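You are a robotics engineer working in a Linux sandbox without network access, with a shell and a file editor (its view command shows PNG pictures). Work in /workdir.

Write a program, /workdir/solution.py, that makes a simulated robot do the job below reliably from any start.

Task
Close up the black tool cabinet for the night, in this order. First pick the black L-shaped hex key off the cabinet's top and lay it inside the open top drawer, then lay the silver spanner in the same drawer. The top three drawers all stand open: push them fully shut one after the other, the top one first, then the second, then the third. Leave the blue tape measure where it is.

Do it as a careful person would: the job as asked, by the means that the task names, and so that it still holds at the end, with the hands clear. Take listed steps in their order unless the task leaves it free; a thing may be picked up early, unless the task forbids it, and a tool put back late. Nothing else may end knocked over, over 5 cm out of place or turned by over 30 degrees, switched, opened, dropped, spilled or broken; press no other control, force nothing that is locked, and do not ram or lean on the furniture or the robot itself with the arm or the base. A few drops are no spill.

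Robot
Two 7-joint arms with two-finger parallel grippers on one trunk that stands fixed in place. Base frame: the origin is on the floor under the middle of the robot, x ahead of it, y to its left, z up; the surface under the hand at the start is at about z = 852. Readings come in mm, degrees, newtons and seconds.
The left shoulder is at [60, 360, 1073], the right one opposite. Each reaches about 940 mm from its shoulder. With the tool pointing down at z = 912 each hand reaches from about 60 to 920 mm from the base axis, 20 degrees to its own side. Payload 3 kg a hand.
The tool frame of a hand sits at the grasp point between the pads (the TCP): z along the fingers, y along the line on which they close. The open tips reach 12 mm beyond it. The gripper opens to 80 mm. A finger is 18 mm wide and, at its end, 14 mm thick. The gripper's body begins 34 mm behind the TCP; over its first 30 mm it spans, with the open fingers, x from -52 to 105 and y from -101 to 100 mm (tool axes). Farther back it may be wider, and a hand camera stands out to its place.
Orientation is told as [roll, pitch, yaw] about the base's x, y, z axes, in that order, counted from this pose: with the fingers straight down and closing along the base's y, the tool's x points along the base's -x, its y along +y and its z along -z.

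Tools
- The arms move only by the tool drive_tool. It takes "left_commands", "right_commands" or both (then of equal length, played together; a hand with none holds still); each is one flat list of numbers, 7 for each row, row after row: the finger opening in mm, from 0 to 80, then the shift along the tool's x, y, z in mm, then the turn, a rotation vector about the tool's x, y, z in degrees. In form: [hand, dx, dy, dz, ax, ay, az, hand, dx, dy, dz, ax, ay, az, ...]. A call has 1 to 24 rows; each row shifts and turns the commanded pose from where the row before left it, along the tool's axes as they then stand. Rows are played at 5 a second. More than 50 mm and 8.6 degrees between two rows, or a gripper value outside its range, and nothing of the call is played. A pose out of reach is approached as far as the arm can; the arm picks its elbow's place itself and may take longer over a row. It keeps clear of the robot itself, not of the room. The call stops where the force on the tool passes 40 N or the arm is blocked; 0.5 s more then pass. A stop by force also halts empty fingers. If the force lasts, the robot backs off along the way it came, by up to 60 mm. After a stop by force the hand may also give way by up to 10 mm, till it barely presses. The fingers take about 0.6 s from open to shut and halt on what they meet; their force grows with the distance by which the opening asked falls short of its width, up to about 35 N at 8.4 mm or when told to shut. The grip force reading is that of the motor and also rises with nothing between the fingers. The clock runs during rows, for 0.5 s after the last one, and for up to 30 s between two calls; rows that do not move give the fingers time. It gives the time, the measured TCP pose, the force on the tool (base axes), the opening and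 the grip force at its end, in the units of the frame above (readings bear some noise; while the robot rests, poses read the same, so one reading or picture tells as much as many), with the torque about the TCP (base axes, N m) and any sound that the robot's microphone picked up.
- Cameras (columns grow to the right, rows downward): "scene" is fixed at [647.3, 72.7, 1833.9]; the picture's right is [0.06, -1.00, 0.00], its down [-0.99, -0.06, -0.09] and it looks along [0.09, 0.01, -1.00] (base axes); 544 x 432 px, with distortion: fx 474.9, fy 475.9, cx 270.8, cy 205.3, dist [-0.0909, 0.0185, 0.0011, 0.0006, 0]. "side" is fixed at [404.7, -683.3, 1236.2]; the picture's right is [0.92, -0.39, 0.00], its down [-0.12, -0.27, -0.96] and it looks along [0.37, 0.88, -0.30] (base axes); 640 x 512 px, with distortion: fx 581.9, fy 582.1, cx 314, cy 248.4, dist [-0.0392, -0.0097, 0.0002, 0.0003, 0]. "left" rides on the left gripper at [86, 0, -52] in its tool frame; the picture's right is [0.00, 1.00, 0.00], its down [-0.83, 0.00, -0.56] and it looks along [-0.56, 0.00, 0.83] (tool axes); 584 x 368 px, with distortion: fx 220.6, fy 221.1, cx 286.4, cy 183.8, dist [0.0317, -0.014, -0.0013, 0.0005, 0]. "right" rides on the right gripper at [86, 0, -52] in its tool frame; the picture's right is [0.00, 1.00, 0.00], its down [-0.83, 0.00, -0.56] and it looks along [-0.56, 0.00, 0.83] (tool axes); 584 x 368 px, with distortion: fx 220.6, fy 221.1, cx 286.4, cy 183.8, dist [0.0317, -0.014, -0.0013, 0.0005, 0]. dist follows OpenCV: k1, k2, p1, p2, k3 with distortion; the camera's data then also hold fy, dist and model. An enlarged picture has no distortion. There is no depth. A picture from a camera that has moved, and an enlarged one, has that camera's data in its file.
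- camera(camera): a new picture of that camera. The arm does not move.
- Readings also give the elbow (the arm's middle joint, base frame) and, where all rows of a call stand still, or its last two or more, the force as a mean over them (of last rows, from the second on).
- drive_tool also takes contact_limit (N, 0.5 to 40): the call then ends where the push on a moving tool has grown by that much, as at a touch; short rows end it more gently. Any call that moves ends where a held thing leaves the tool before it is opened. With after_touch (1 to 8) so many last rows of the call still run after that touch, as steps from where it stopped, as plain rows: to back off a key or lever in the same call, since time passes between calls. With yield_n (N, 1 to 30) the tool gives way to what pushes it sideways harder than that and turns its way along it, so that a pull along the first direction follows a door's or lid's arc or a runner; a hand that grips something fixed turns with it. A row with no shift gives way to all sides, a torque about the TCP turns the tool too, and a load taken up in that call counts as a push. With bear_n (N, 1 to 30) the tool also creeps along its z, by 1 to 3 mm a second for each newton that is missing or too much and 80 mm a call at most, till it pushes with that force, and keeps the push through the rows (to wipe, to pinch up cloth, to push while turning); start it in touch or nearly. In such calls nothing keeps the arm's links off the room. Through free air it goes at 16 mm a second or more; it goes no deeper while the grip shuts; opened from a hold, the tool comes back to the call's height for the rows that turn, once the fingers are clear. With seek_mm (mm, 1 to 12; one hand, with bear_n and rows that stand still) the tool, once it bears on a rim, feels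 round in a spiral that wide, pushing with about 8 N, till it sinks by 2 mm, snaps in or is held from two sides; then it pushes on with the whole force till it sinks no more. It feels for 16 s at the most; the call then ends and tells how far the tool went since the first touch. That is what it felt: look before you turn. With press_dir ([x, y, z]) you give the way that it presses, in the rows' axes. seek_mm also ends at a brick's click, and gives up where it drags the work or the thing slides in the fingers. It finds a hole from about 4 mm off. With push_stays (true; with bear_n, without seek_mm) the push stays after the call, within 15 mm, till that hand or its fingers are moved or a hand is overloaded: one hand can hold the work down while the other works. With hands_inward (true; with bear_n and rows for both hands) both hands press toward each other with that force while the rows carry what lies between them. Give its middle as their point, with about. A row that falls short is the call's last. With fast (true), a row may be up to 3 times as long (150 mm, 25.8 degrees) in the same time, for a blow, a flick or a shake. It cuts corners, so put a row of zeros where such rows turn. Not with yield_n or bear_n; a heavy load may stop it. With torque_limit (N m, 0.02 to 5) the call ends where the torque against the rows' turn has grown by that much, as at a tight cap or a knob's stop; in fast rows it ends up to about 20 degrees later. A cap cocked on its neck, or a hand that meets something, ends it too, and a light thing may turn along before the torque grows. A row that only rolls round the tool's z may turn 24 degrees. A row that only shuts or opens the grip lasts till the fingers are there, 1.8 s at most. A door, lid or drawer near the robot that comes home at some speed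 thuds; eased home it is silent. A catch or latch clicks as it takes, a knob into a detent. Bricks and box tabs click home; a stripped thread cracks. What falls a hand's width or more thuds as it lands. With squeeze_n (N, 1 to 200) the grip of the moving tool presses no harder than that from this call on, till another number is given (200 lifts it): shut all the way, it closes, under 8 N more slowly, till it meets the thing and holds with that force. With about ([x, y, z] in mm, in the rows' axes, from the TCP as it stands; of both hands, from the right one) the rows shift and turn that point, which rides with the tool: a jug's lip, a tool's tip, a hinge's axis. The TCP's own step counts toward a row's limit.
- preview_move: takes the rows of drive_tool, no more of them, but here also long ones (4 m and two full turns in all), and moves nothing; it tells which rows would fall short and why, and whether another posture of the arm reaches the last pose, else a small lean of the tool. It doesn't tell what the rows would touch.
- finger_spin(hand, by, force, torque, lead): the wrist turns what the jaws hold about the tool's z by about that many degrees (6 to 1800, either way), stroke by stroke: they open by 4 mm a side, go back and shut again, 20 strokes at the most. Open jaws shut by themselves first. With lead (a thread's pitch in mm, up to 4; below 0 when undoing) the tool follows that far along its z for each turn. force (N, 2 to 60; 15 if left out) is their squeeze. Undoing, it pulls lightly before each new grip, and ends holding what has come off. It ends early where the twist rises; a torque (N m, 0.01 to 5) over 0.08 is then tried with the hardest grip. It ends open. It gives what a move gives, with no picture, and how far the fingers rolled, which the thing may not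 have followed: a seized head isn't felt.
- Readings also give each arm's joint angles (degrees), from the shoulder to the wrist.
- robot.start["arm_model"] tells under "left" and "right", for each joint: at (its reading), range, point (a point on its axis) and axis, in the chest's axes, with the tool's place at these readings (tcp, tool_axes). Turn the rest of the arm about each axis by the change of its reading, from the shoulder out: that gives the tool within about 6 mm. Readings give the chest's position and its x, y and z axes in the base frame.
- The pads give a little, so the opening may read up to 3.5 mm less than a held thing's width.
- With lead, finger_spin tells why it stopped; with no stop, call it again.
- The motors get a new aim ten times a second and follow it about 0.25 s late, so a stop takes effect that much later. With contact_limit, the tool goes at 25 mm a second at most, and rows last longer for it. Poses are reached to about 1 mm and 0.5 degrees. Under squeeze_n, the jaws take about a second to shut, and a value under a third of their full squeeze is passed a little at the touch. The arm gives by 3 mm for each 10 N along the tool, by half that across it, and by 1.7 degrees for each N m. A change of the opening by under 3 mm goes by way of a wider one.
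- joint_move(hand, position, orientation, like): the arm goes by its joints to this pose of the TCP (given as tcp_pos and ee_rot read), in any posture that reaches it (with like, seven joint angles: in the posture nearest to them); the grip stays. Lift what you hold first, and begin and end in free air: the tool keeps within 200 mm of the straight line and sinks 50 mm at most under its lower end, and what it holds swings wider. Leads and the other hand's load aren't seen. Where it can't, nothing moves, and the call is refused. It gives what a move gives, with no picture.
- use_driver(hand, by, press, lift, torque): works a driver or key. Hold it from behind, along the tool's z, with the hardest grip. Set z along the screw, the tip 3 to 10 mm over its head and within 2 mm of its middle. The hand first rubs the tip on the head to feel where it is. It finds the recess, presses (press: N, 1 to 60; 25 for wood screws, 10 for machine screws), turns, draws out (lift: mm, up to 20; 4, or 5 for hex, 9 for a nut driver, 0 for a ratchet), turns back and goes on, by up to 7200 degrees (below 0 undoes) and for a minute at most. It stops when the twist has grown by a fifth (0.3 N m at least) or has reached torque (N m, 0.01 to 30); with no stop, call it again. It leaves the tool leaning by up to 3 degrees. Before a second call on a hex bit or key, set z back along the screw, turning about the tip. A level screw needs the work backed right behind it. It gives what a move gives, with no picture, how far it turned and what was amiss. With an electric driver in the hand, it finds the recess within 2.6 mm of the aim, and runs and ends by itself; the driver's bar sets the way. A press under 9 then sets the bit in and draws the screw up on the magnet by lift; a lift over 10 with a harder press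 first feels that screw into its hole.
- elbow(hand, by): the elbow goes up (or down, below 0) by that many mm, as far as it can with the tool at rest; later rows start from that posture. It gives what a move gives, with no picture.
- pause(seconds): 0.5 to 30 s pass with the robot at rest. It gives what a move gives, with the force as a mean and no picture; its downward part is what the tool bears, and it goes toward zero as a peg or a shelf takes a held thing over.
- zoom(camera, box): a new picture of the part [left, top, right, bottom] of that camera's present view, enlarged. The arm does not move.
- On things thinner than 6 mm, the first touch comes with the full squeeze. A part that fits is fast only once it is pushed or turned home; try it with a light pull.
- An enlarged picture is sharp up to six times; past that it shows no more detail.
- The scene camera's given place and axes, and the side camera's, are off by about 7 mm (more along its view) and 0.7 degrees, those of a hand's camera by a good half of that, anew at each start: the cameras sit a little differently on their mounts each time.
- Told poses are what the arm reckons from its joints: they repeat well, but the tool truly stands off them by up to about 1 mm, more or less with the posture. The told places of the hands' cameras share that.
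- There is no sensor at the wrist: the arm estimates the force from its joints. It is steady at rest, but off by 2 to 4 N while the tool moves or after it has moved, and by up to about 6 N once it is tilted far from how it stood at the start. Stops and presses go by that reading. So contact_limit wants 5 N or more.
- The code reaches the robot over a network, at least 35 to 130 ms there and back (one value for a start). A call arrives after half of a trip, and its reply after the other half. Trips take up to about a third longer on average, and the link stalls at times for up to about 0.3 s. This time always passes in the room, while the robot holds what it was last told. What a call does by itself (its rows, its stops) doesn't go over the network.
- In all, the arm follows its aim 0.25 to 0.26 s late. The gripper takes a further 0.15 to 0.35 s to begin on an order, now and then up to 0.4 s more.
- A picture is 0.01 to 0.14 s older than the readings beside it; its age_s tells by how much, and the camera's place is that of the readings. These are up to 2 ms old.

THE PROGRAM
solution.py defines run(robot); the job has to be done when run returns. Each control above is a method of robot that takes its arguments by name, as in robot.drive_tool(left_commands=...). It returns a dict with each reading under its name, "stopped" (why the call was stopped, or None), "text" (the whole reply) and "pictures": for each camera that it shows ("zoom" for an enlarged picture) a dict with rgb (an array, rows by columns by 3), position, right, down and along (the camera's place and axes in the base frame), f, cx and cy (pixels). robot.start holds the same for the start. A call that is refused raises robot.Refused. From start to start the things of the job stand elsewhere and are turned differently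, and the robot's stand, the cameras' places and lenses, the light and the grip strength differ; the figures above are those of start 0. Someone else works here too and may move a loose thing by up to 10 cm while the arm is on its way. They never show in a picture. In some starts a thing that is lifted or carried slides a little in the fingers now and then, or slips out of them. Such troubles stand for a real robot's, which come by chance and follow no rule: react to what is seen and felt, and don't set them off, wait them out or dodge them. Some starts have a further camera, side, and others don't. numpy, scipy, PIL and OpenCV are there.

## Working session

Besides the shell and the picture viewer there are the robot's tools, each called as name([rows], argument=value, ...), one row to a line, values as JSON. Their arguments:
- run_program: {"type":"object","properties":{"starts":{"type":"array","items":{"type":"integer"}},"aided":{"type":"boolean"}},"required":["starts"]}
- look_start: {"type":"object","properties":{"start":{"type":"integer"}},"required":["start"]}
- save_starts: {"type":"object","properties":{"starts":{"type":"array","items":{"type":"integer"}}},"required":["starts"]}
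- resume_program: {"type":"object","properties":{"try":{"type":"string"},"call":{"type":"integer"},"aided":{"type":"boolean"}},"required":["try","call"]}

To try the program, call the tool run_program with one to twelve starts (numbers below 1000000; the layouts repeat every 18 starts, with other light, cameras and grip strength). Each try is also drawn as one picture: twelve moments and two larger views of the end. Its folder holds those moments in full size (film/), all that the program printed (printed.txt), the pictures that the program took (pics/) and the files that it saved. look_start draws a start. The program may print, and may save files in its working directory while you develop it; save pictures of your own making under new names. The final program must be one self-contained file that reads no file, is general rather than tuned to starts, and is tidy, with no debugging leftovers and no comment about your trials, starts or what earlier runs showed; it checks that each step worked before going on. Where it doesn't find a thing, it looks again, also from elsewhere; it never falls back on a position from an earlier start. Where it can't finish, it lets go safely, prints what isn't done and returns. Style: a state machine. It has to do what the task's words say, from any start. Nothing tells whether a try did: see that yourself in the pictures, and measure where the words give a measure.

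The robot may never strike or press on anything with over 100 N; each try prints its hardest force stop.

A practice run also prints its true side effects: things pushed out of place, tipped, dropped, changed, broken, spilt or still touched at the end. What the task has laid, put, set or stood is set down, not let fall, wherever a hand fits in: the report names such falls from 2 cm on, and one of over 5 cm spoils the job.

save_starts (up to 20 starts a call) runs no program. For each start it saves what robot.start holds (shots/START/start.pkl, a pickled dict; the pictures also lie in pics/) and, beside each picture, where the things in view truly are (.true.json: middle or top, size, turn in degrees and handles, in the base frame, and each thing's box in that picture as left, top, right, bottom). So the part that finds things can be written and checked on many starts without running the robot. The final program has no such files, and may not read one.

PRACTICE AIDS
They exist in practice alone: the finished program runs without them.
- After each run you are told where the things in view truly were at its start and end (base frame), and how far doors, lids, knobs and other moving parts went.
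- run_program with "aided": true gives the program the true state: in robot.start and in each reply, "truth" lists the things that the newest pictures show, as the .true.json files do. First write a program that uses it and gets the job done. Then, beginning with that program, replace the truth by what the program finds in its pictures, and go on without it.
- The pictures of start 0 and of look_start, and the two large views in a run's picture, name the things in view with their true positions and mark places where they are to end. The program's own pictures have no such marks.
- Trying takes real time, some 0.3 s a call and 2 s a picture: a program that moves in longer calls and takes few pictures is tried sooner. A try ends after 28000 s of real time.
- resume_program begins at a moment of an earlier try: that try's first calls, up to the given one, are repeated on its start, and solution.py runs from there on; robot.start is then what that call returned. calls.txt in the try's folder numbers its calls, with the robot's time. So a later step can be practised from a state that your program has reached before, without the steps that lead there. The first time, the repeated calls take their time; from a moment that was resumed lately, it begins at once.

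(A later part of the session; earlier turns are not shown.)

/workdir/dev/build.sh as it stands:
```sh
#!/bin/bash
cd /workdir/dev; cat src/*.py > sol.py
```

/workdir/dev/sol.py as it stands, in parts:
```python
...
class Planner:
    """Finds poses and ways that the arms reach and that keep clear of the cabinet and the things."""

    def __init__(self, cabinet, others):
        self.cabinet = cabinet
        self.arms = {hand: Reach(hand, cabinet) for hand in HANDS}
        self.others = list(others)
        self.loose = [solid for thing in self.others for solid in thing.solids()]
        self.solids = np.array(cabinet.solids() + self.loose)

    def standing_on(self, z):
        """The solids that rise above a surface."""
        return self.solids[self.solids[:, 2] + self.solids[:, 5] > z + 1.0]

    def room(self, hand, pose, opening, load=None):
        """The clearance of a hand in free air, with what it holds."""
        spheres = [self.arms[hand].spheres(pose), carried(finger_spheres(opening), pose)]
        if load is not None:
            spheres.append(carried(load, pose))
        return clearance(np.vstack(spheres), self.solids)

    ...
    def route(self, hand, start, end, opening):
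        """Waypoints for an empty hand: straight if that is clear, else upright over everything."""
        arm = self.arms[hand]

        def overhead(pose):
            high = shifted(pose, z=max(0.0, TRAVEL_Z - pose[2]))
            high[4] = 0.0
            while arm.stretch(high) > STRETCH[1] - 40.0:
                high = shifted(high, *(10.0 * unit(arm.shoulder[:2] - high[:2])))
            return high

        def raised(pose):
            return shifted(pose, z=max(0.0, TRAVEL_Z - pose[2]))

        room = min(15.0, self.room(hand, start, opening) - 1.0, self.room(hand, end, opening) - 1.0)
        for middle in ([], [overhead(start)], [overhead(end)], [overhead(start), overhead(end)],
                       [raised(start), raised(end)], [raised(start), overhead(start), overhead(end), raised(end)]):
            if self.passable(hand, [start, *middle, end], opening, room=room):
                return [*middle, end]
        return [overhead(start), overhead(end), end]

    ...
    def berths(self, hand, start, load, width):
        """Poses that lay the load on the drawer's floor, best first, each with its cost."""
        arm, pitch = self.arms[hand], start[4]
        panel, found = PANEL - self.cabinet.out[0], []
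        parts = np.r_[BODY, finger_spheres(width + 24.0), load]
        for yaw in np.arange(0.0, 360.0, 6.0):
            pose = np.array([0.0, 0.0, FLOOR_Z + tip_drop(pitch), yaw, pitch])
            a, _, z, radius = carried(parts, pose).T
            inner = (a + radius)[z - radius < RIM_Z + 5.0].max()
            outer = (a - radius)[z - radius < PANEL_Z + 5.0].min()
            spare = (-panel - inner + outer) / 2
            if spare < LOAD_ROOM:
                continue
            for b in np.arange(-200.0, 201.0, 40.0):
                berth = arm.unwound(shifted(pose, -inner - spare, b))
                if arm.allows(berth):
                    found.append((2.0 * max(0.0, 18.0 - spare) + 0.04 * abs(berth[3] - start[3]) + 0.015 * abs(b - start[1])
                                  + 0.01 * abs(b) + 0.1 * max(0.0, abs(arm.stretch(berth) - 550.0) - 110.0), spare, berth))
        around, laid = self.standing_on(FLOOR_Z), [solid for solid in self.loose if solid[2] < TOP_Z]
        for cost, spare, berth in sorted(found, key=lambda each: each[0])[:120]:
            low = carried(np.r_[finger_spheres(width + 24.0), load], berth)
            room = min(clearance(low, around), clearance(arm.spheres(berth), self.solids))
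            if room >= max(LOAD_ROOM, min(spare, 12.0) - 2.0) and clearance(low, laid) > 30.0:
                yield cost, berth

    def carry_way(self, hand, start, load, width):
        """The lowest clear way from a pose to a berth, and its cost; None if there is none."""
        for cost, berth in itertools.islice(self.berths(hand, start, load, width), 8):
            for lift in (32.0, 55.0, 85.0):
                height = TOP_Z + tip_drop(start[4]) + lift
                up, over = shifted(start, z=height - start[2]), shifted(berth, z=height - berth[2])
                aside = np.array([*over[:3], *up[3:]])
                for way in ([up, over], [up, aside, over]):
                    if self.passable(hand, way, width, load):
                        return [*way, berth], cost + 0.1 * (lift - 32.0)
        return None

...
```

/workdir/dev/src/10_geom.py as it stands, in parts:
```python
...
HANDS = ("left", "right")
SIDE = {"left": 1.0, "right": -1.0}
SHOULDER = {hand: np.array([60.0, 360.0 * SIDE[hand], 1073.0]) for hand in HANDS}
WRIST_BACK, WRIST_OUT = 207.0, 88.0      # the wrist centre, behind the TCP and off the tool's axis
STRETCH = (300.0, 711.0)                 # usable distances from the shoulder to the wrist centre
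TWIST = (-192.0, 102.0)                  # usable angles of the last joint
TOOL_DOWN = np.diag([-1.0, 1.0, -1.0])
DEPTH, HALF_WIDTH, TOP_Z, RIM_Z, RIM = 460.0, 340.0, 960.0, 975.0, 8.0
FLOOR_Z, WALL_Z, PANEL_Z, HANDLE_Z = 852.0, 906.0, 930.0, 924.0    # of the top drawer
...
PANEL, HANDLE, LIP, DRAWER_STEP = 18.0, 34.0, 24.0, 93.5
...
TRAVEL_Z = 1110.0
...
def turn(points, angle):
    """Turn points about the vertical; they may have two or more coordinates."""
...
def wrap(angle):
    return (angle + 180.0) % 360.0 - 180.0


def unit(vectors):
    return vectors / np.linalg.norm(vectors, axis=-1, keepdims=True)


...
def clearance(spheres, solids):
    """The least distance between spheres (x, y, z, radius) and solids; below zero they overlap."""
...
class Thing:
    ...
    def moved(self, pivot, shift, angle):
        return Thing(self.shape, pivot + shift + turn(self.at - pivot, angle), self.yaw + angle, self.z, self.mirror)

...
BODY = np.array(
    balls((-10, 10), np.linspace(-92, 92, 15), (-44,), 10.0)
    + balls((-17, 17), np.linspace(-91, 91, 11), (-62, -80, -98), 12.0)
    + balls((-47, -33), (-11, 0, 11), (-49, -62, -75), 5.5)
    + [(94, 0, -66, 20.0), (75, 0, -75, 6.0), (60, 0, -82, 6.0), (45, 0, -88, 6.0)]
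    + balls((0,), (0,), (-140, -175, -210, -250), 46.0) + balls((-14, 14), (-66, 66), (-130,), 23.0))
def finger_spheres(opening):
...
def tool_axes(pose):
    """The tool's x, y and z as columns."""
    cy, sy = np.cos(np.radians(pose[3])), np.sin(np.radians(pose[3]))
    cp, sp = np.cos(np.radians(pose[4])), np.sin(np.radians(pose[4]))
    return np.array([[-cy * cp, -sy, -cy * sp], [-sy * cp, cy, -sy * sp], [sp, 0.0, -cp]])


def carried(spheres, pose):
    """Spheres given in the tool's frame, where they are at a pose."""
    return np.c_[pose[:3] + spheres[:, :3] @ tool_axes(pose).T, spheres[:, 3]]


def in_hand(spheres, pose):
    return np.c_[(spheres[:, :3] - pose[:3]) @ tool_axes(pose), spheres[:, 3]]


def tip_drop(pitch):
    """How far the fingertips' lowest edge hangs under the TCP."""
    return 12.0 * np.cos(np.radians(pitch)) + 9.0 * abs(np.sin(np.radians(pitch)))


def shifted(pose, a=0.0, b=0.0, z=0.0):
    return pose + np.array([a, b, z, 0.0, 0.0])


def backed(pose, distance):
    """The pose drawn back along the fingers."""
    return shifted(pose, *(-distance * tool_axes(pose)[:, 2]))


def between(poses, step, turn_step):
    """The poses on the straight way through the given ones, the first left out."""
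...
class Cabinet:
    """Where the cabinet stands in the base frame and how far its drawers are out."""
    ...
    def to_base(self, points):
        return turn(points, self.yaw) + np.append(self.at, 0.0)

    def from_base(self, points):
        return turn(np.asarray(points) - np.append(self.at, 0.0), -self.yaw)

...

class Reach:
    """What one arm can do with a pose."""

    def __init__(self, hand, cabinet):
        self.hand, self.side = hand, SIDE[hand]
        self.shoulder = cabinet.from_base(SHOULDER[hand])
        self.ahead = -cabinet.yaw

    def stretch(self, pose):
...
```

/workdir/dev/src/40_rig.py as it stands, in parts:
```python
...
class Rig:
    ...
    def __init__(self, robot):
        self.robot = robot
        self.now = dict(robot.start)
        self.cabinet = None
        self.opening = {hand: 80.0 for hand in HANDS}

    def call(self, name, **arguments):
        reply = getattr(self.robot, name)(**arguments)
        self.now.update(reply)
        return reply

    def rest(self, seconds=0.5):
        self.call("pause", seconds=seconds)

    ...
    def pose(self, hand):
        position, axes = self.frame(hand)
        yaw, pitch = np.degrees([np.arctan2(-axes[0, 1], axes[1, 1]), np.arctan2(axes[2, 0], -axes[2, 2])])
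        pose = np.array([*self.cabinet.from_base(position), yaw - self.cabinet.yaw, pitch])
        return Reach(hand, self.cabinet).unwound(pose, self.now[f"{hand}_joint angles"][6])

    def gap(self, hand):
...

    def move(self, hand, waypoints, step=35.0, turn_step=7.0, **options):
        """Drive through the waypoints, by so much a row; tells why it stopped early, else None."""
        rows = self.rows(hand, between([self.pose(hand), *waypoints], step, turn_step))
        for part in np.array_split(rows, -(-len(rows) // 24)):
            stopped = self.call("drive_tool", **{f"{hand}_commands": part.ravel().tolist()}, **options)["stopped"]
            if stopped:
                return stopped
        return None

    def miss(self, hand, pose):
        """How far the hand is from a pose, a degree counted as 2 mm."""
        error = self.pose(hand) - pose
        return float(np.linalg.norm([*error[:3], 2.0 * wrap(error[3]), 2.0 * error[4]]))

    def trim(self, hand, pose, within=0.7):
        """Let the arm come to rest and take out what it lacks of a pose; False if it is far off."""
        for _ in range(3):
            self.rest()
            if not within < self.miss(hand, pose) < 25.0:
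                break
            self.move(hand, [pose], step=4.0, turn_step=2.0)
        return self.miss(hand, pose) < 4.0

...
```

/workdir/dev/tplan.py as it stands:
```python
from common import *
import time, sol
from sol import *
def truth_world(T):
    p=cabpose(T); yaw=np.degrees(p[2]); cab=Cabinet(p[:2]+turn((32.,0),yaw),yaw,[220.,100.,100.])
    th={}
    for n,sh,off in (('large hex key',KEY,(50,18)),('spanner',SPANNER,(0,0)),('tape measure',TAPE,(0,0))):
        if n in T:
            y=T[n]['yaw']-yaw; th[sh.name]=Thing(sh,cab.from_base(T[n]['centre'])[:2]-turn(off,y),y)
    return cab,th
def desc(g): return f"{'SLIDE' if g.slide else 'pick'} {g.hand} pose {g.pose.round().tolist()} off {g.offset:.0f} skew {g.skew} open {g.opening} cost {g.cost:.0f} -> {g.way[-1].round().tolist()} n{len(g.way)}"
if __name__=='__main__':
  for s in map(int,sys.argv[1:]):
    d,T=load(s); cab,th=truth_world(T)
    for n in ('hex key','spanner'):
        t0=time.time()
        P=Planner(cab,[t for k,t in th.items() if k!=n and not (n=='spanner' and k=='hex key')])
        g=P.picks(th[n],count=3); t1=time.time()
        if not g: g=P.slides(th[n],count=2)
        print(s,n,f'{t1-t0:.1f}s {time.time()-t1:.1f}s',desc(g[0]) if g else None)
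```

View /workdir/runs/003_start0/film.png

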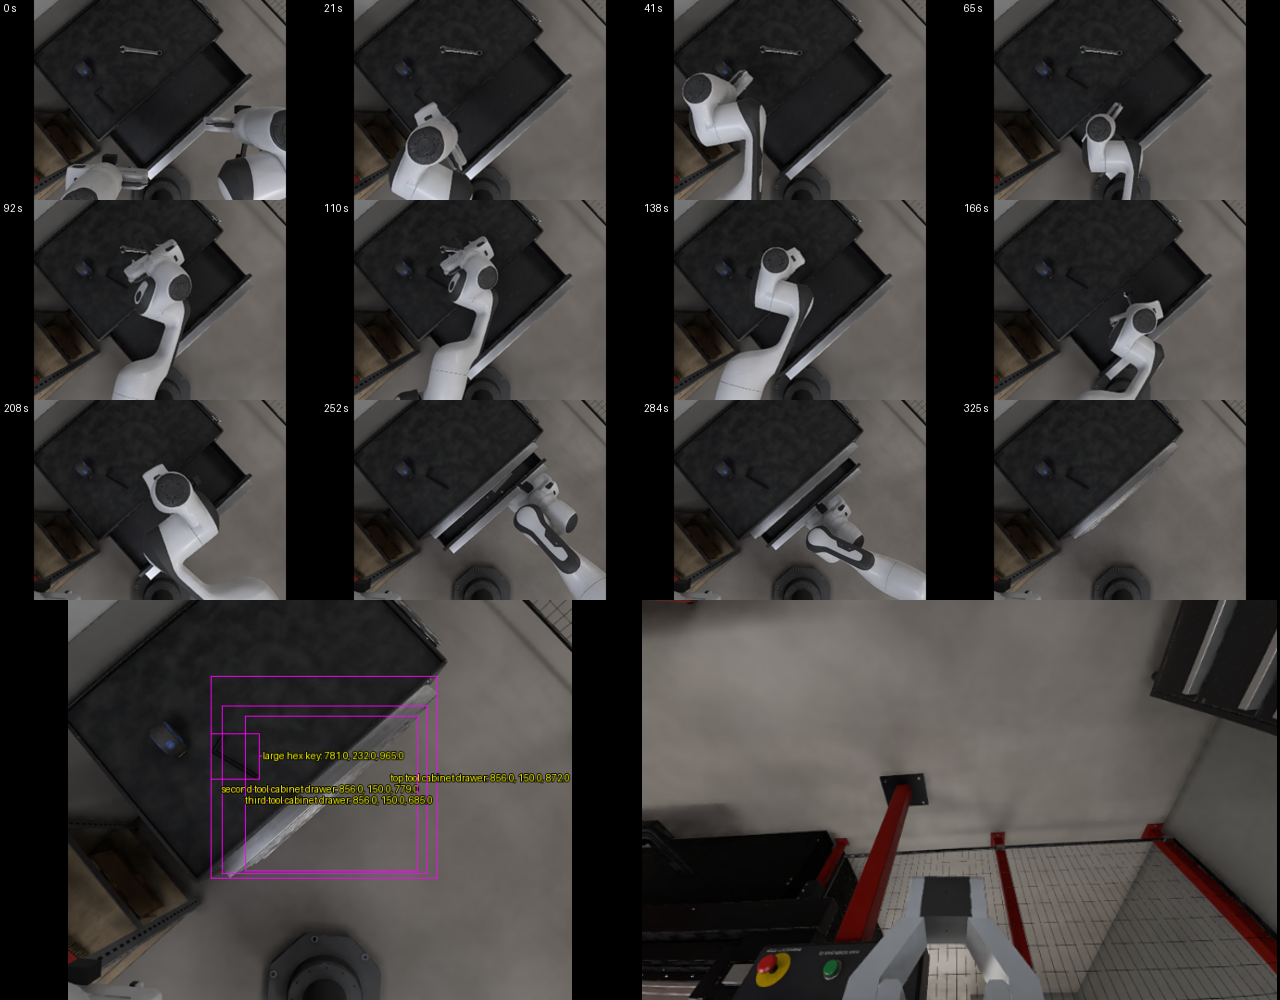

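```bash
cd /workdir/dev; python3 - <<'E'
s=open('src/10_geom.py').read()
i=s.index("class Reach:")
s=s[:i]+'''class Arm:
    """One arm's kinematics in the cabinet's frame: quick estimates of its reach, and its full postures."""

    def __init__(self, hand, start, cabinet):
        model, chest = start["arm_model"][hand], np.array(start["chest axes"])
        self.hand, self.side, self.ahead = hand, SIDE[hand], -cabinet.yaw
        self.home, self.limits = np.array(model["at"]), np.array(model["range"])
        self.points = cabinet.from_base(start["chest position"] + np.array([*model["point"], model["tcp"]]) @ chest)
        self.axes = unit(turn(np.array([*model["axis"], *model["tool_axes"]]) @ chest, -cabinet.yaw))
        self.shoulder = self.points[0]

    def stretch(self, pose):
        along = tool_axes(pose)[:, 2]
        to_shoulder = self.shoulder - pose[:3] + WRIST_BACK * along
        axial = to_shoulder @ along
        return float(np.hypot(axial, np.linalg.norm(to_shoulder - axial * along) - WRIST_OUT))

    def bearing(self, pose):
        a, b, _ = backed(pose, WRIST_BACK)[:3] - self.shoulder
        return self.ahead + wrap(np.degrees(np.arctan2(b, a)) - self.ahead)

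    def twist(self, pose):
        return self.side * (pose[3] - self.bearing(pose))

    def unwound(self, pose, twist=sum(TWIST) / 2):
        """The same pose with its yaw counted so that the last joint is nearest to this twist."""
        turns = np.round((twist - self.twist(pose)) / 360.0)
        return pose + np.array([0.0, 0.0, 0.0, 360.0 * self.side * turns, 0.0])

    def allows(self, pose):
        return STRETCH[0] <= self.stretch(pose) <= STRETCH[1] and TWIST[0] <= self.twist(pose) <= TWIST[1]

    def spheres(self, pose):
        """The hand without its fingers, and the wrist."""
        along = tool_axes(pose)[:, 2]
        inward = turn((-1.0, 0.0, 0.0), self.bearing(pose))
        inward = unit(inward - (inward @ along) * along)
        wrist, across = pose[:3] - WRIST_BACK * along + WRIST_OUT * inward, np.cross(along, inward)
        return np.r_[carried(BODY, pose), [[*(wrist + offset * across), 48.0] for offset in (-45.0, 0.0, 45.0)]]

    def chain(self, joints):
        """A point and the axis of each joint, followed by the TCP and the tool's axes."""
        points, axes = self.points.copy(), self.axes.copy()
        turns = Rotation.from_rotvec(self.axes[:7] * (np.asarray(joints) - self.home)[:, None], degrees=True).as_matrix()
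        for i in range(6, -1, -1):
            points[i + 1:] = points[i] + (points[i + 1:] - points[i]) @ turns[i].T
            axes[i + 1:] = axes[i + 1:] @ turns[i].T
        return points, axes

    def links(self, joints):
        """Spheres round the upper arm, the elbow, the forearm and the wrist."""
        points, axes = self.chain(joints)
        back = axes[4] * np.sign(axes[4] @ (points[3] - points[4]))
        return np.array([[*(points[0] + share * (points[2] - points[0])), 72.0] for share in (0.0, 0.33, 0.67, 1.0)]
                        + [[*(points[3] + offset * axes[3]), 62.0] for offset in (-55.0, 55.0)]
                        + [[*(points[4] + distance * back), 62.0] for distance in (130.0, 210.0, 290.0, 370.0)]
                        + [[*(points[4] + distance * back + offset * axes[5]), 50.0]
                           for distance in (0.0, 90.0) for offset in (-80.0, 0.0, 80.0)])

    def posture(self, pose, swivel, seed=None):
        """Joint angles for a pose, with the elbow swung sideways from the top by about swivel; else None."""
        if seed is None:
            seed = (-self.side * np.sign(self.axes[0, 2] * -self.side) * (self.bearing(pose) - self.ahead),
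                    (self.stretch(pose) - 480.0) / 4, 0.0, 100.0, 0.0, 60.0 - abs(pose[4]), self.twist(pose))
        joints, wanted = np.array(seed, float), tool_axes(pose)
        ease = np.diag([0.0, 0.0, 20.0, 0.0, 10.0, 0.0, 0.0])
        for _ in range(40):
            points, axes = self.chain(joints)
            error = np.r_[pose[:3] - points[7], 300.0 * Rotation.from_matrix(wanted @ axes[7:]).as_rotvec()]
            jacobian = np.r_[np.cross(axes[:7], points[7] - points[:7]).T, 300.0 * axes[:7].T]
            lean = np.r_[np.cross(axes[:3], axes[3])[:, 2], np.zeros(4)]
            step = np.degrees(np.linalg.lstsq(
                np.r_[10.0 * jacobian, [100.0 * lean], ease, 15.0 * np.eye(7)],
                np.r_[10.0 * error, 100.0 * (np.sin(np.radians(swivel)) - axes[3, 2]), -ease @ np.radians(joints), np.zeros(7)],
                rcond=None)[0])
            joints = np.clip(joints + step * min(1.0, 20.0 / np.abs(step).max()), *(self.limits + (6.0, -6.0)).T)
            if np.abs(step).max() < 0.3:
                break
        return joints if np.linalg.norm(error) < 5.0 else None


'''
s=s.replace("(-self.side * np.sign(self.axes[0, 2] * -self.side) * (self.bearing(pose) - self.ahead),","(-self.side * (self.bearing(pose) - self.ahead),")
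s=s.replace('''SHOULDER = {hand: np.array([60.0, 360.0 * SIDE[hand], 1073.0]) for hand in HANDS}\n''','')
s=s.replace("TWIST = (-192.0, 102.0) ","TWIST = (-190.0, 100.0) ")
open('src/10_geom.py','w').write(s)
E
cat > src/20_plan.py <<'E'
# ---------------------------------------------------------------- planning

BODY_ROOM, FINGER_ROOM, LOAD_ROOM, ARM_ROOM = 5.0, 2.0, 6.0, 20.0
HOVER_UP, HOVER_BACK = 24.0, 75.0
PUSH_RUN_UP = 30.0


@dataclass
class Touch:
    """How a hand takes hold of a thing, and its way on from there."""
    hand: str
    pose: np.ndarray
    thing: Thing
    cost: float
    width: float = 0.0                    # of the bar between the fingers; 0 for a press from above
    opening: float = 0.0
    swivel: float = 0.0
    way: list = None

    @property
    def above(self):
        return shifted(self.pose, z=HOVER_UP)

    @property
    def hover(self):
        return backed(self.above, HOVER_BACK)

    @property
    def approach(self):
        return [self.hover, backed(self.above, HOVER_BACK / 2), self.above, self.pose]

    @property
    def load(self):
        return in_hand(self.thing.spheres(), self.pose)

    def resembles(self, other):
        change = np.abs(self.pose - other.pose)
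        return self.hand == other.hand and np.linalg.norm(change[:3]) < 25.0 and change[3:].max() < 13.0


class Planner:
    """Finds poses and ways that the arms reach and that keep clear of the cabinet and the things."""

    def __init__(self, cabinet, arms, others):
        self.cabinet, self.arms = cabinet, arms
        self.loose = [solid for thing in others for solid in thing.solids()]
        self.solids = np.array(cabinet.solids() + self.loose)

    def standing_on(self, z):
        """The solids that rise above a surface."""
        return self.solids[self.solids[:, 2] + self.solids[:, 5] > z + 1.0]

    def room(self, hand, pose, opening, load=None):
        """The clearance of a hand in free air, with what it holds."""
        spheres = [self.arms[hand].spheres(pose), carried(finger_spheres(opening), pose)]
        if load is not None:
            spheres.append(carried(load, pose))
        return clearance(np.vstack(spheres), self.solids)

    def passable(self, hand, poses, opening, load=None, room=LOAD_ROOM):
        way = between(poses, 20.0, 8.0)
        return (all(self.arms[hand].allows(pose) for pose in way)
                and all(self.room(hand, pose, opening, load) >= room for pose in way))

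    def elbow(self, hand, poses):
        """The swivel that takes the arm best through the poses, and its cost; None if none does."""
        arm, best = self.arms[hand], None
        for swivel in (0.0, -15.0, 15.0, -30.0, 30.0):
            joints, cost = None, 0.0
            for pose in poses:
                joints = arm.posture(pose, swivel, joints)
                room = -np.inf if joints is None else clearance(arm.links(joints), self.solids)
                if room < ARM_ROOM:
                    break
                slack = np.abs(arm.limits - joints[:, None]).min()
                cost = max(cost, 0.1 * abs(swivel) + 0.25 * max(0.0, 80.0 - room) + 0.5 * max(0.0, 20.0 - slack))
            else:
                if best is None or cost < best[1]:
                    best = swivel, cost
            if best and best[1] <= 0.1 * (abs(swivel) + 15.0):
                break
        return best

    def route(self, hand, start, end, opening):
        """Waypoints for an empty hand: straight if that is clear, else upright over everything."""
        arm = self.arms[hand]

        def raised(pose):
            return shifted(pose, z=max(0.0, TRAVEL_Z - pose[2]))

        def overhead(pose):
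            high = raised(pose) * (1.0, 1.0, 1.0, 1.0, 0.0)
            while arm.stretch(high) > STRETCH[1] - 40.0:
                high = shifted(high, *(10.0 * unit(arm.shoulder[:2] - high[:2])))
            return high

        room = min(30.0, self.room(hand, start, opening) - 1.0, self.room(hand, end, opening) - 1.0)
        for middle in ([], [np.array([*end[:2], *start[2:]])], [np.array([*start[:2], *end[2:]])],
                       [overhead(start)], [overhead(end)], [raised(start)], [raised(end)],
                       [overhead(start), overhead(end)], [overhead(start), raised(end)], [raised(start), overhead(end)],
                       [raised(start), raised(end)]):
            if self.passable(hand, [start, *middle, end], opening, room=room):
                return [*middle, end]
        return [raised(start), overhead(start), overhead(end), raised(end), end]

    def ranked(self, touches, steps, like):
        """The best few touches that pass all the steps; each step may add to their cost."""
        good = []
        for touch in sorted(touches, key=lambda each: each.cost):
            bound = good[0].cost + 6.0 if good else np.inf
            if touch.cost > bound or len(good) == 12:
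                break
            if (like is None or touch.resembles(like)) and all(step(touch) and touch.cost < bound for step in steps):
                good = sorted(good + [touch], key=lambda each: each.cost)
        return good

    def fit_body(self, touch):
        arm = self.arms[touch.hand]
        if not all(arm.allows(pose) for pose in touch.approach):
            return False
        room = clearance(np.vstack([arm.spheres(pose) for pose in touch.approach]), self.solids)
        touch.cost += 1.5 * max(0.0, 14.0 - room)
        return room >= BODY_ROOM

    def fit_elbow(self, touch):
        found = self.elbow(touch.hand, [touch.hover, touch.pose, touch.way[-1]])
        if found:
            touch.swivel, touch.cost = found[0], touch.cost + found[1]
        return bool(found)

    # ------------------------------------------------------------ lifting a thing into the drawer

    def picks(self, thing, like=None):
        """Pinches by which a thing can be lifted and laid in the drawer, best first."""
        touches = []
        for (x, y, direction, width), arm, flip, pitch in itertools.product(
                thing.shape.holds, self.arms.values(), (0.0, 180.0), np.arange(-20.0, 31.0, 5.0)):
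            spot = thing.spot((x, y))
            offset = np.linalg.norm(spot - thing.middle)
            pose = arm.unwound(np.array([*spot, thing.z + tip_drop(pitch), thing.yaw + direction + flip, pitch]))
            if offset < 45.0 and arm.allows(pose):
                cost = (0.5 * abs(pitch) + 0.25 * offset + 0.002 * offset ** 2
                        + 0.25 * max(0.0, arm.stretch(pose) - 680.0) + 0.03 * abs(arm.twist(pose)))
                touches.append(Touch(arm.hand, pose, thing, cost, width))
        return self.ranked(touches, (self.fit_body, self.fit_fingers, self.fit_carry, self.fit_elbow), like)

    def fit_fingers(self, touch):
        """Give a pinch the opening that leaves its fingers the most room."""
        around, best = self.standing_on(touch.thing.z), -np.inf
        near = np.r_[around, touch.thing.solids()]
        for opening in touch.width + np.array([4, 6, 8, 11, 15, 20, 26, 34]):
            fingers = [carried(finger_spheres(opening), pose) for pose in touch.approach[2:]]
            if clearance(fingers[-1], around) < 0.5:
                break
            room = min(12.0, clearance(np.vstack(fingers), near))
            if room > best:
                best, touch.opening = room, opening
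        touch.cost += 0.25 * (12.0 - best) ** 2
        return best >= FINGER_ROOM and self.passable(touch.hand, touch.approach[:3], touch.opening, room=3.0)

    def fit_carry(self, touch):
        found = self.carry_way(touch.hand, touch.pose, touch.load, touch.width)
        if found:
            touch.way, touch.cost = found[0], touch.cost + found[1]
        return bool(found)

    def carry_way(self, hand, start, load, width):
        """The lowest clear way from a pose to a berth, and its cost; None if there is none."""
        for cost, berth in itertools.islice(self.berths(hand, start, load, width), 8):
            for lift in (32.0, 55.0, 85.0):
                height = TOP_Z + tip_drop(start[4]) + lift
                up, over = shifted(start, z=height - start[2]), shifted(berth, z=height - berth[2])
                for way in ([up, over], [up, np.array([*over[:3], *up[3:]]), over]):
                    if self.passable(hand, way, width, load):
                        return [*way, berth], cost + 0.1 * (lift - 32.0)
        return None

    def berths(self, hand, start, load, width):
        """Poses that lay the load on the drawer's floor, best first, each with its cost."""
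        arm, pitch = self.arms[hand], start[4]
        gap, found = self.cabinet.out[0] - PANEL, []
        low = np.r_[finger_spheres(width + RELEASE), load]
        for yaw in np.arange(0.0, 360.0, 6.0):
            pose = np.array([0.0, 0.0, FLOOR_Z + tip_drop(pitch), yaw, pitch])
            a, _, z, radius = carried(np.r_[BODY, low], pose).T
            inner = (a + radius)[z - radius < RIM_Z + 5.0].max()
            outer = (a - radius)[z - radius < PANEL_Z + 5.0].min()
            spare = (gap - inner + outer) / 2
            if spare < LOAD_ROOM:
                continue
            for b in np.arange(-200.0, 201.0, 40.0):
                berth = arm.unwound(shifted(pose, -inner - spare, b))
                if arm.allows(berth):
                    found.append((2.0 * max(0.0, 18.0 - spare) + 0.04 * abs(berth[3] - start[3]) + 0.015 * abs(b - start[1])
                                  + 0.01 * abs(b) + 0.1 * max(0.0, abs(arm.stretch(berth) - 550.0) - 110.0), spare, berth))
        around, laid = self.standing_on(FLOOR_Z), [solid for solid in self.loose if solid[2] < TOP_Z]
        for cost, spare, berth in sorted(found, key=lambda each: each[0])[:150]:
            needed = max(LOAD_ROOM, min(spare, 14.0) - 2.0)
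            if (clearance(carried(low, berth), laid) > 30.0 and clearance(carried(low, berth), around) >= needed
                    and clearance(arm.spheres(berth), self.solids) >= needed):
                yield cost, berth

    # ------------------------------------------------------------ sliding a thing to where it can be lifted

    def slides(self, thing, like=None):
        """Presses with shut fingertips on a thing's back, which draw it to a better place, best first."""
        touches = []
        tips = [(0.0, x) for x in (-6.0, 0.0, 6.0)] + [(pitch, -9.0 * np.sign(pitch)) for pitch in (-20.0, 20.0, 30.0, 40.0, 48.0)]
        for (x, y, direction, _), arm, yaw, (pitch, tip) in itertools.product(
                thing.shape.holds, self.arms.values(), np.arange(0.0, 360.0, 15.0), tips):
            spot = thing.spot((x, y))
            pose = np.array([*spot, thing.z + thing.shape.height, thing.yaw + direction + yaw, pitch])
            pose = arm.unwound(shifted(pose, *(-tool_axes(pose) @ (tip, 0.0, 12.0))))
            if arm.allows(pose):
                lengthwise = abs(np.sin(np.radians(yaw))) ** 4 if tip else 0.0
                cost = (0.3 * abs(pitch) + 0.3 * np.linalg.norm(spot - thing.middle) + 15.0 * lengthwise
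                        + 0.4 * max(0.0, arm.stretch(pose) - 680.0) + 0.03 * abs(arm.twist(pose)))
                touches.append(Touch(arm.hand, pose, thing, cost))
        havens = self.havens(thing)
        return self.ranked(touches, (self.fit_body, lambda touch: self.fit_slide(touch, havens), self.fit_elbow), like)

    def havens(self, thing):
        """Some places on the top from which the thing could be lifted, as (cost, thing lying there)."""
        x, y, direction, _ = min(thing.shape.holds, key=lambda hold: np.hypot(*np.subtract(hold[:2], thing.shape.balance)))
        around, tall, found = self.standing_on(TOP_Z), [solid for solid in self.loose if solid[2] > RIM_Z], []
        for a, b, angle in itertools.product(np.arange(50.0, 260.0, 20.0), np.arange(-280.0, 281.0, 35.0), (0.0, -25.0, 25.0)):
            there = thing.moved(thing.middle, (a, b) - thing.middle, angle)
            spot = there.spot((x, y))
            lean = next((pitch for pitch in (0.0, 5.0, 10.0, 15.0, 20.0, 25.0) for arm in self.arms.values() for flip in (0.0, 180.0)
                         if arm.stretch(np.array([*spot, TOP_Z + 13.0, there.yaw + direction + flip, pitch])) < 690.0), None)
            if lean is None or clearance(there.spheres(), around) < 20.0:
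                continue
            swept = [thing.moved(thing.middle, share * (there.middle - thing.middle), share * angle).spheres()
                     for share in np.linspace(0.1, 1.0, 10)]
            tight = min(12.0, clearance(np.vstack(swept), around))
            if tight > min(5.0, clearance(thing.spheres(), around)):
                ball = [*spot, TOP_Z + 5.0, 0.0]
                found.append((0.6 * lean + 0.6 * max(0.0, 55.0 - clearance(ball, around)) + 0.15 * max(0.0, 130.0 - clearance(ball, tall))
                              + 0.03 * np.linalg.norm(there.middle - thing.middle) + 0.15 * abs(angle) + (12.0 - tight), there))
        return list(itertools.islice((haven for haven in sorted(found, key=lambda each: each[0])[:20] if self.liftable(haven[1])), 6))

    def liftable(self, thing):
        return bool(self.picks(thing, first=True))

    def fit_slide(self, touch, havens):
        arm, fingers, around = self.arms[touch.hand], finger_spheres(0.0), self.standing_on(TOP_Z)
        if clearance(np.vstack([carried(fingers, pose) for pose in touch.approach]), around) < 3.0:
            return False
        for cost, there in havens:
            angle = there.yaw - touch.thing.yaw
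            end = np.array([*(there.middle + turn(touch.pose[:2] - touch.thing.middle, angle)), *(touch.pose[2:] + (0.0, angle, 0.0))])
            way = between([touch.pose, end, shifted(end, z=HOVER_UP), backed(shifted(end, z=HOVER_UP), HOVER_BACK)], 15.0, 6.0)
            if (all(arm.allows(pose) for pose in way)
                    and all(clearance(carried(fingers, pose), around) > 3.0 and clearance(arm.spheres(pose), self.solids) > BODY_ROOM
                            for pose in way)):
                touch.way, touch.cost = [end], touch.cost + cost
                return True
        return False

    # ------------------------------------------------------------ pushing a drawer

    def pushes(self, index, hand_at_work):
        """Ways to push a drawer by its handle, as (hand, swivel, start, end), best first."""
        shut = Cabinet(self.cabinet.at, self.cabinet.yaw, [0.0 if i == index else out for i, out in enumerate(self.cabinet.out)])
        solids, lip_z, found = shut.solids() + self.loose, HANDLE_Z - LIP / 2 - index * DRAWER_STEP, []
        for arm, b, yaw, pitch in itertools.product(self.arms.values(), np.arange(-200.0, 201.0, 50.0), (0.0, -12.0, 12.0), (-35.0, -45.0, -55.0)):
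            end = np.array([-HANDLE, b, lip_z, yaw, pitch])
            tips = np.array([(-9.0, y, 12.0) for y in (-14.0, 14.0)]) @ tool_axes(end).T
            end = shifted(end, -tips[:, 0].max(), 0.0, -tips[0, 2])
            start = shifted(end, -self.cabinet.out[index] - PUSH_RUN_UP)
            if not (arm.allows(start) and arm.allows(end)):
                continue
            room = min(clearance(arm.spheres(end), solids), clearance(arm.spheres(start), self.solids))
            if room > BODY_ROOM + 3.0:
                found.append((0.03 * abs(b) + 0.3 * abs(yaw) + 0.1 * abs(arm.twist(start)) + 0.8 * max(0.0, 20.0 - room)
                              + 0.1 * max(0.0, 480.0 - arm.stretch(start), arm.stretch(end) - 640.0)
                              + 6.0 * (arm.hand != hand_at_work), arm.hand, start, end))
        good = []
        for cost, hand, start, end in sorted(found, key=lambda each: each[0]):
            if len(good) >= 4 and cost > good[3][0]:
                break
            elbow = self.elbow(hand, [start, (start + end) / 2, end])
            if elbow:
                good = sorted(good + [(cost + elbow[1], hand, elbow[0], start, end)], key=lambda each: each[0])
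        return [push[1:] for push in good[:4]]


E
python3 - <<'E'
s=open('/workdir/dev/src/20_plan.py').read()
s=s.replace("PUSH_RUN_UP = 30.0","RELEASE, PUSH_RUN_UP = 22.0, 30.0")
s=s.replace('''    def ranked(self, touches, steps, like):
        """The best few touches that pass all the steps; each step may add to their cost."""''','''    def ranked(self, touches, steps, like, most):
        """The best few touches that pass all the steps; each step may add to their cost."""''')
s=s.replace("or len(good) == 12:","or len(good) == most:")
s=s.replace("def picks(self, thing, like=None):","def picks(self, thing, like=None, most=10):")
s=s.replace("self.fit_carry, self.fit_elbow), like)","self.fit_carry, self.fit_elbow), like, most)")
s=s.replace("havens), self.fit_elbow), like)","havens), self.fit_elbow), like, 6)")
s=s.replace('''    def liftable(self, thing):
        return bool(self.picks(thing, first=True))

''','')
s=s.replace("if self.liftable(haven[1])), 6))","if self.picks(haven[1], most=1)), 6))")
open('/workdir/dev/src/20_plan.py','w').write(s)
s=open('/workdir/dev/src/40_rig.py').read()
s=s.replace('''        self.cabinet = None
''','''        self.cabinet, self.arms = None, {}
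''')
s=s.replace('''    def call(self''','''    def refer_to(self, cabinet):
        self.cabinet = cabinet
        self.arms = {hand: Arm(hand, self.robot.start, cabinet) for hand in HANDS}

    def call(self''')
s=s.replace('''Reach(hand, self.cabinet).unwound(pose, self.now[f"{hand}_joint angles"][6])
''','''self.arms[hand].unwound(pose, self.joints(hand)[6])

    def joints(self, hand):
        return np.array(self.now[f"{hand}_joint angles"], float)
''')
i=s.index("    def move(self"); j=s.index("    def miss(self")
s=s[:i]+'''    def follow(self, hand, poses, **options):
        """Drive through the poses, one a row; tells why it stopped early, else None."""
        rows = self.rows(hand, poses)
        for part in np.array_split(rows, -(-len(rows) // 24)):
            stopped = self.call("drive_tool", **{f"{hand}_commands": part.ravel().tolist()}, **options)["stopped"]
            if stopped:
                return stopped
        return None

    def move(self, hand, waypoints, step=35.0, turn_step=7.0, **options):
        return self.follow(hand, between([self.pose(hand), *waypoints], step, turn_step), **options)

    def swing(self, hand, pose, swivel):
        """Go to a nearby pose by the joints, which settles where the elbow is."""
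        joints = self.arms[hand].posture(pose, swivel)
        if joints is not None:
            axes = turn(tool_axes(pose).T, self.cabinet.yaw).T
            try:
                return self.call("joint_move", hand=hand, position=self.cabinet.to_base(pose[:3]).tolist(), like=joints.tolist(),
                                 orientation=Rotation.from_matrix(axes @ TOOL_DOWN).as_euler("xyz", degrees=True).tolist())["stopped"]
            except self.robot.Refused:
                pass
        return self.move(hand, [pose])

'''+s[j:]
s=s.replace("within=0.7","within=1.8").replace("for _ in range(3):\n            self.rest()","for _ in range(2):\n            self.rest()")
open('/workdir/dev/src/40_rig.py','w').write(s)
s=open('/workdir/dev/tplan.py').read()
i=s.index("def desc")
s=s[:i]+'''def desc(g): return f"{'pick' if g.width else 'SLIDE'} {g.hand} pose {g.pose.round().tolist()} sw {g.swivel} open {g.opening} cost {g.cost:.0f} -> {g.way[-1].round().tolist()} n{len(g.way)}"
if __name__=='__main__':
  for s in map(int,sys.argv[1:]):
    d,T=load(s); cab,th=truth_world(T); arms={h:Arm(h,d,cab) for h in HANDS}
    for n in ('hex key','spanner'):
        t0=time.time()
        P=Planner(cab,arms,[t for k,t in th.items() if k!=n and not (n=='spanner' and k=='hex key')])
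        g=P.picks(th[n]); t1=time.time()
        if not g: g=P.slides(th[n])
        print(s,n,f'{t1-t0:.1f}s {time.time()-t1:.1f}s',desc(g[0]) if g else None, arms[g[0].hand].posture(g[0].pose,g[0].swivel).round().astype(int).tolist() if g else '')
    for k in range(3):
        t0=time.time(); p=Planner(cab,arms,[]).pushes(k,'right'); h,sw,a,b=p[0]; cab.out[k]=0
        print('    push',k,f'{time.time()-t0:.1f}s',h,sw,a.round().tolist(),*[arms[h].posture(x,sw).round().astype(int).tolist() for x in (a,b)])
'''
open('/workdir/dev/tplan.py','w').write(s)
E
./build.sh; python3 tplan.py 0 2 3 5 6 7 10 16
```

```text
0 hex key 0.9s 0.0s pick left pose [118.0, 226.0, 972.0, 6.0, 0.0] sw 30.0 open 35.0 cost 11 -> [-72.0, 160.0, 864.0, 12.0, 0.0] n3 [54, 32, -56, 105, 31, 59, 37]
0 spanner 0.0s 1.1s SLIDE left pose [162.0, -25.0, 984.0, -198.0, 40.0] sw 0.0 open 0.0 cost 38 -> [128.0, 69.0, 984.0, -198.0, 40.0] n1 [18, 54, -1, 59, -40, 44, -112]
    push 0 3.4s right 0.0 [-298.0, -150.0, 917.0, 0.0, -35.0] [9, 17, 2, 126, 70, 20, -98] [19, 48, 1, 79, 35, 25, -54]
    push 1 0.4s right 0.0 [-179.0, -50.0, 818.0, 0.0, -55.0] [22, 36, 0, 111, 134, 27, -152] [15, 64, 0, 78, -63, -27, 41]Traceback (most recent call last):
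  File "/workdir/dev/tplan.py", line 23, in <module>
    print('    push',k,f'{time.time()-t0:.1f}s',h,sw,a.round().tolist(),*[arms[h].posture(x,sw).round().astype(int).tolist() for x in (a,b)])
                                                                          ^^^^^^^^^^^^^^^^^^^^^^^^^^^
AttributeError: 'NoneType' object has no attribute 'round'
```

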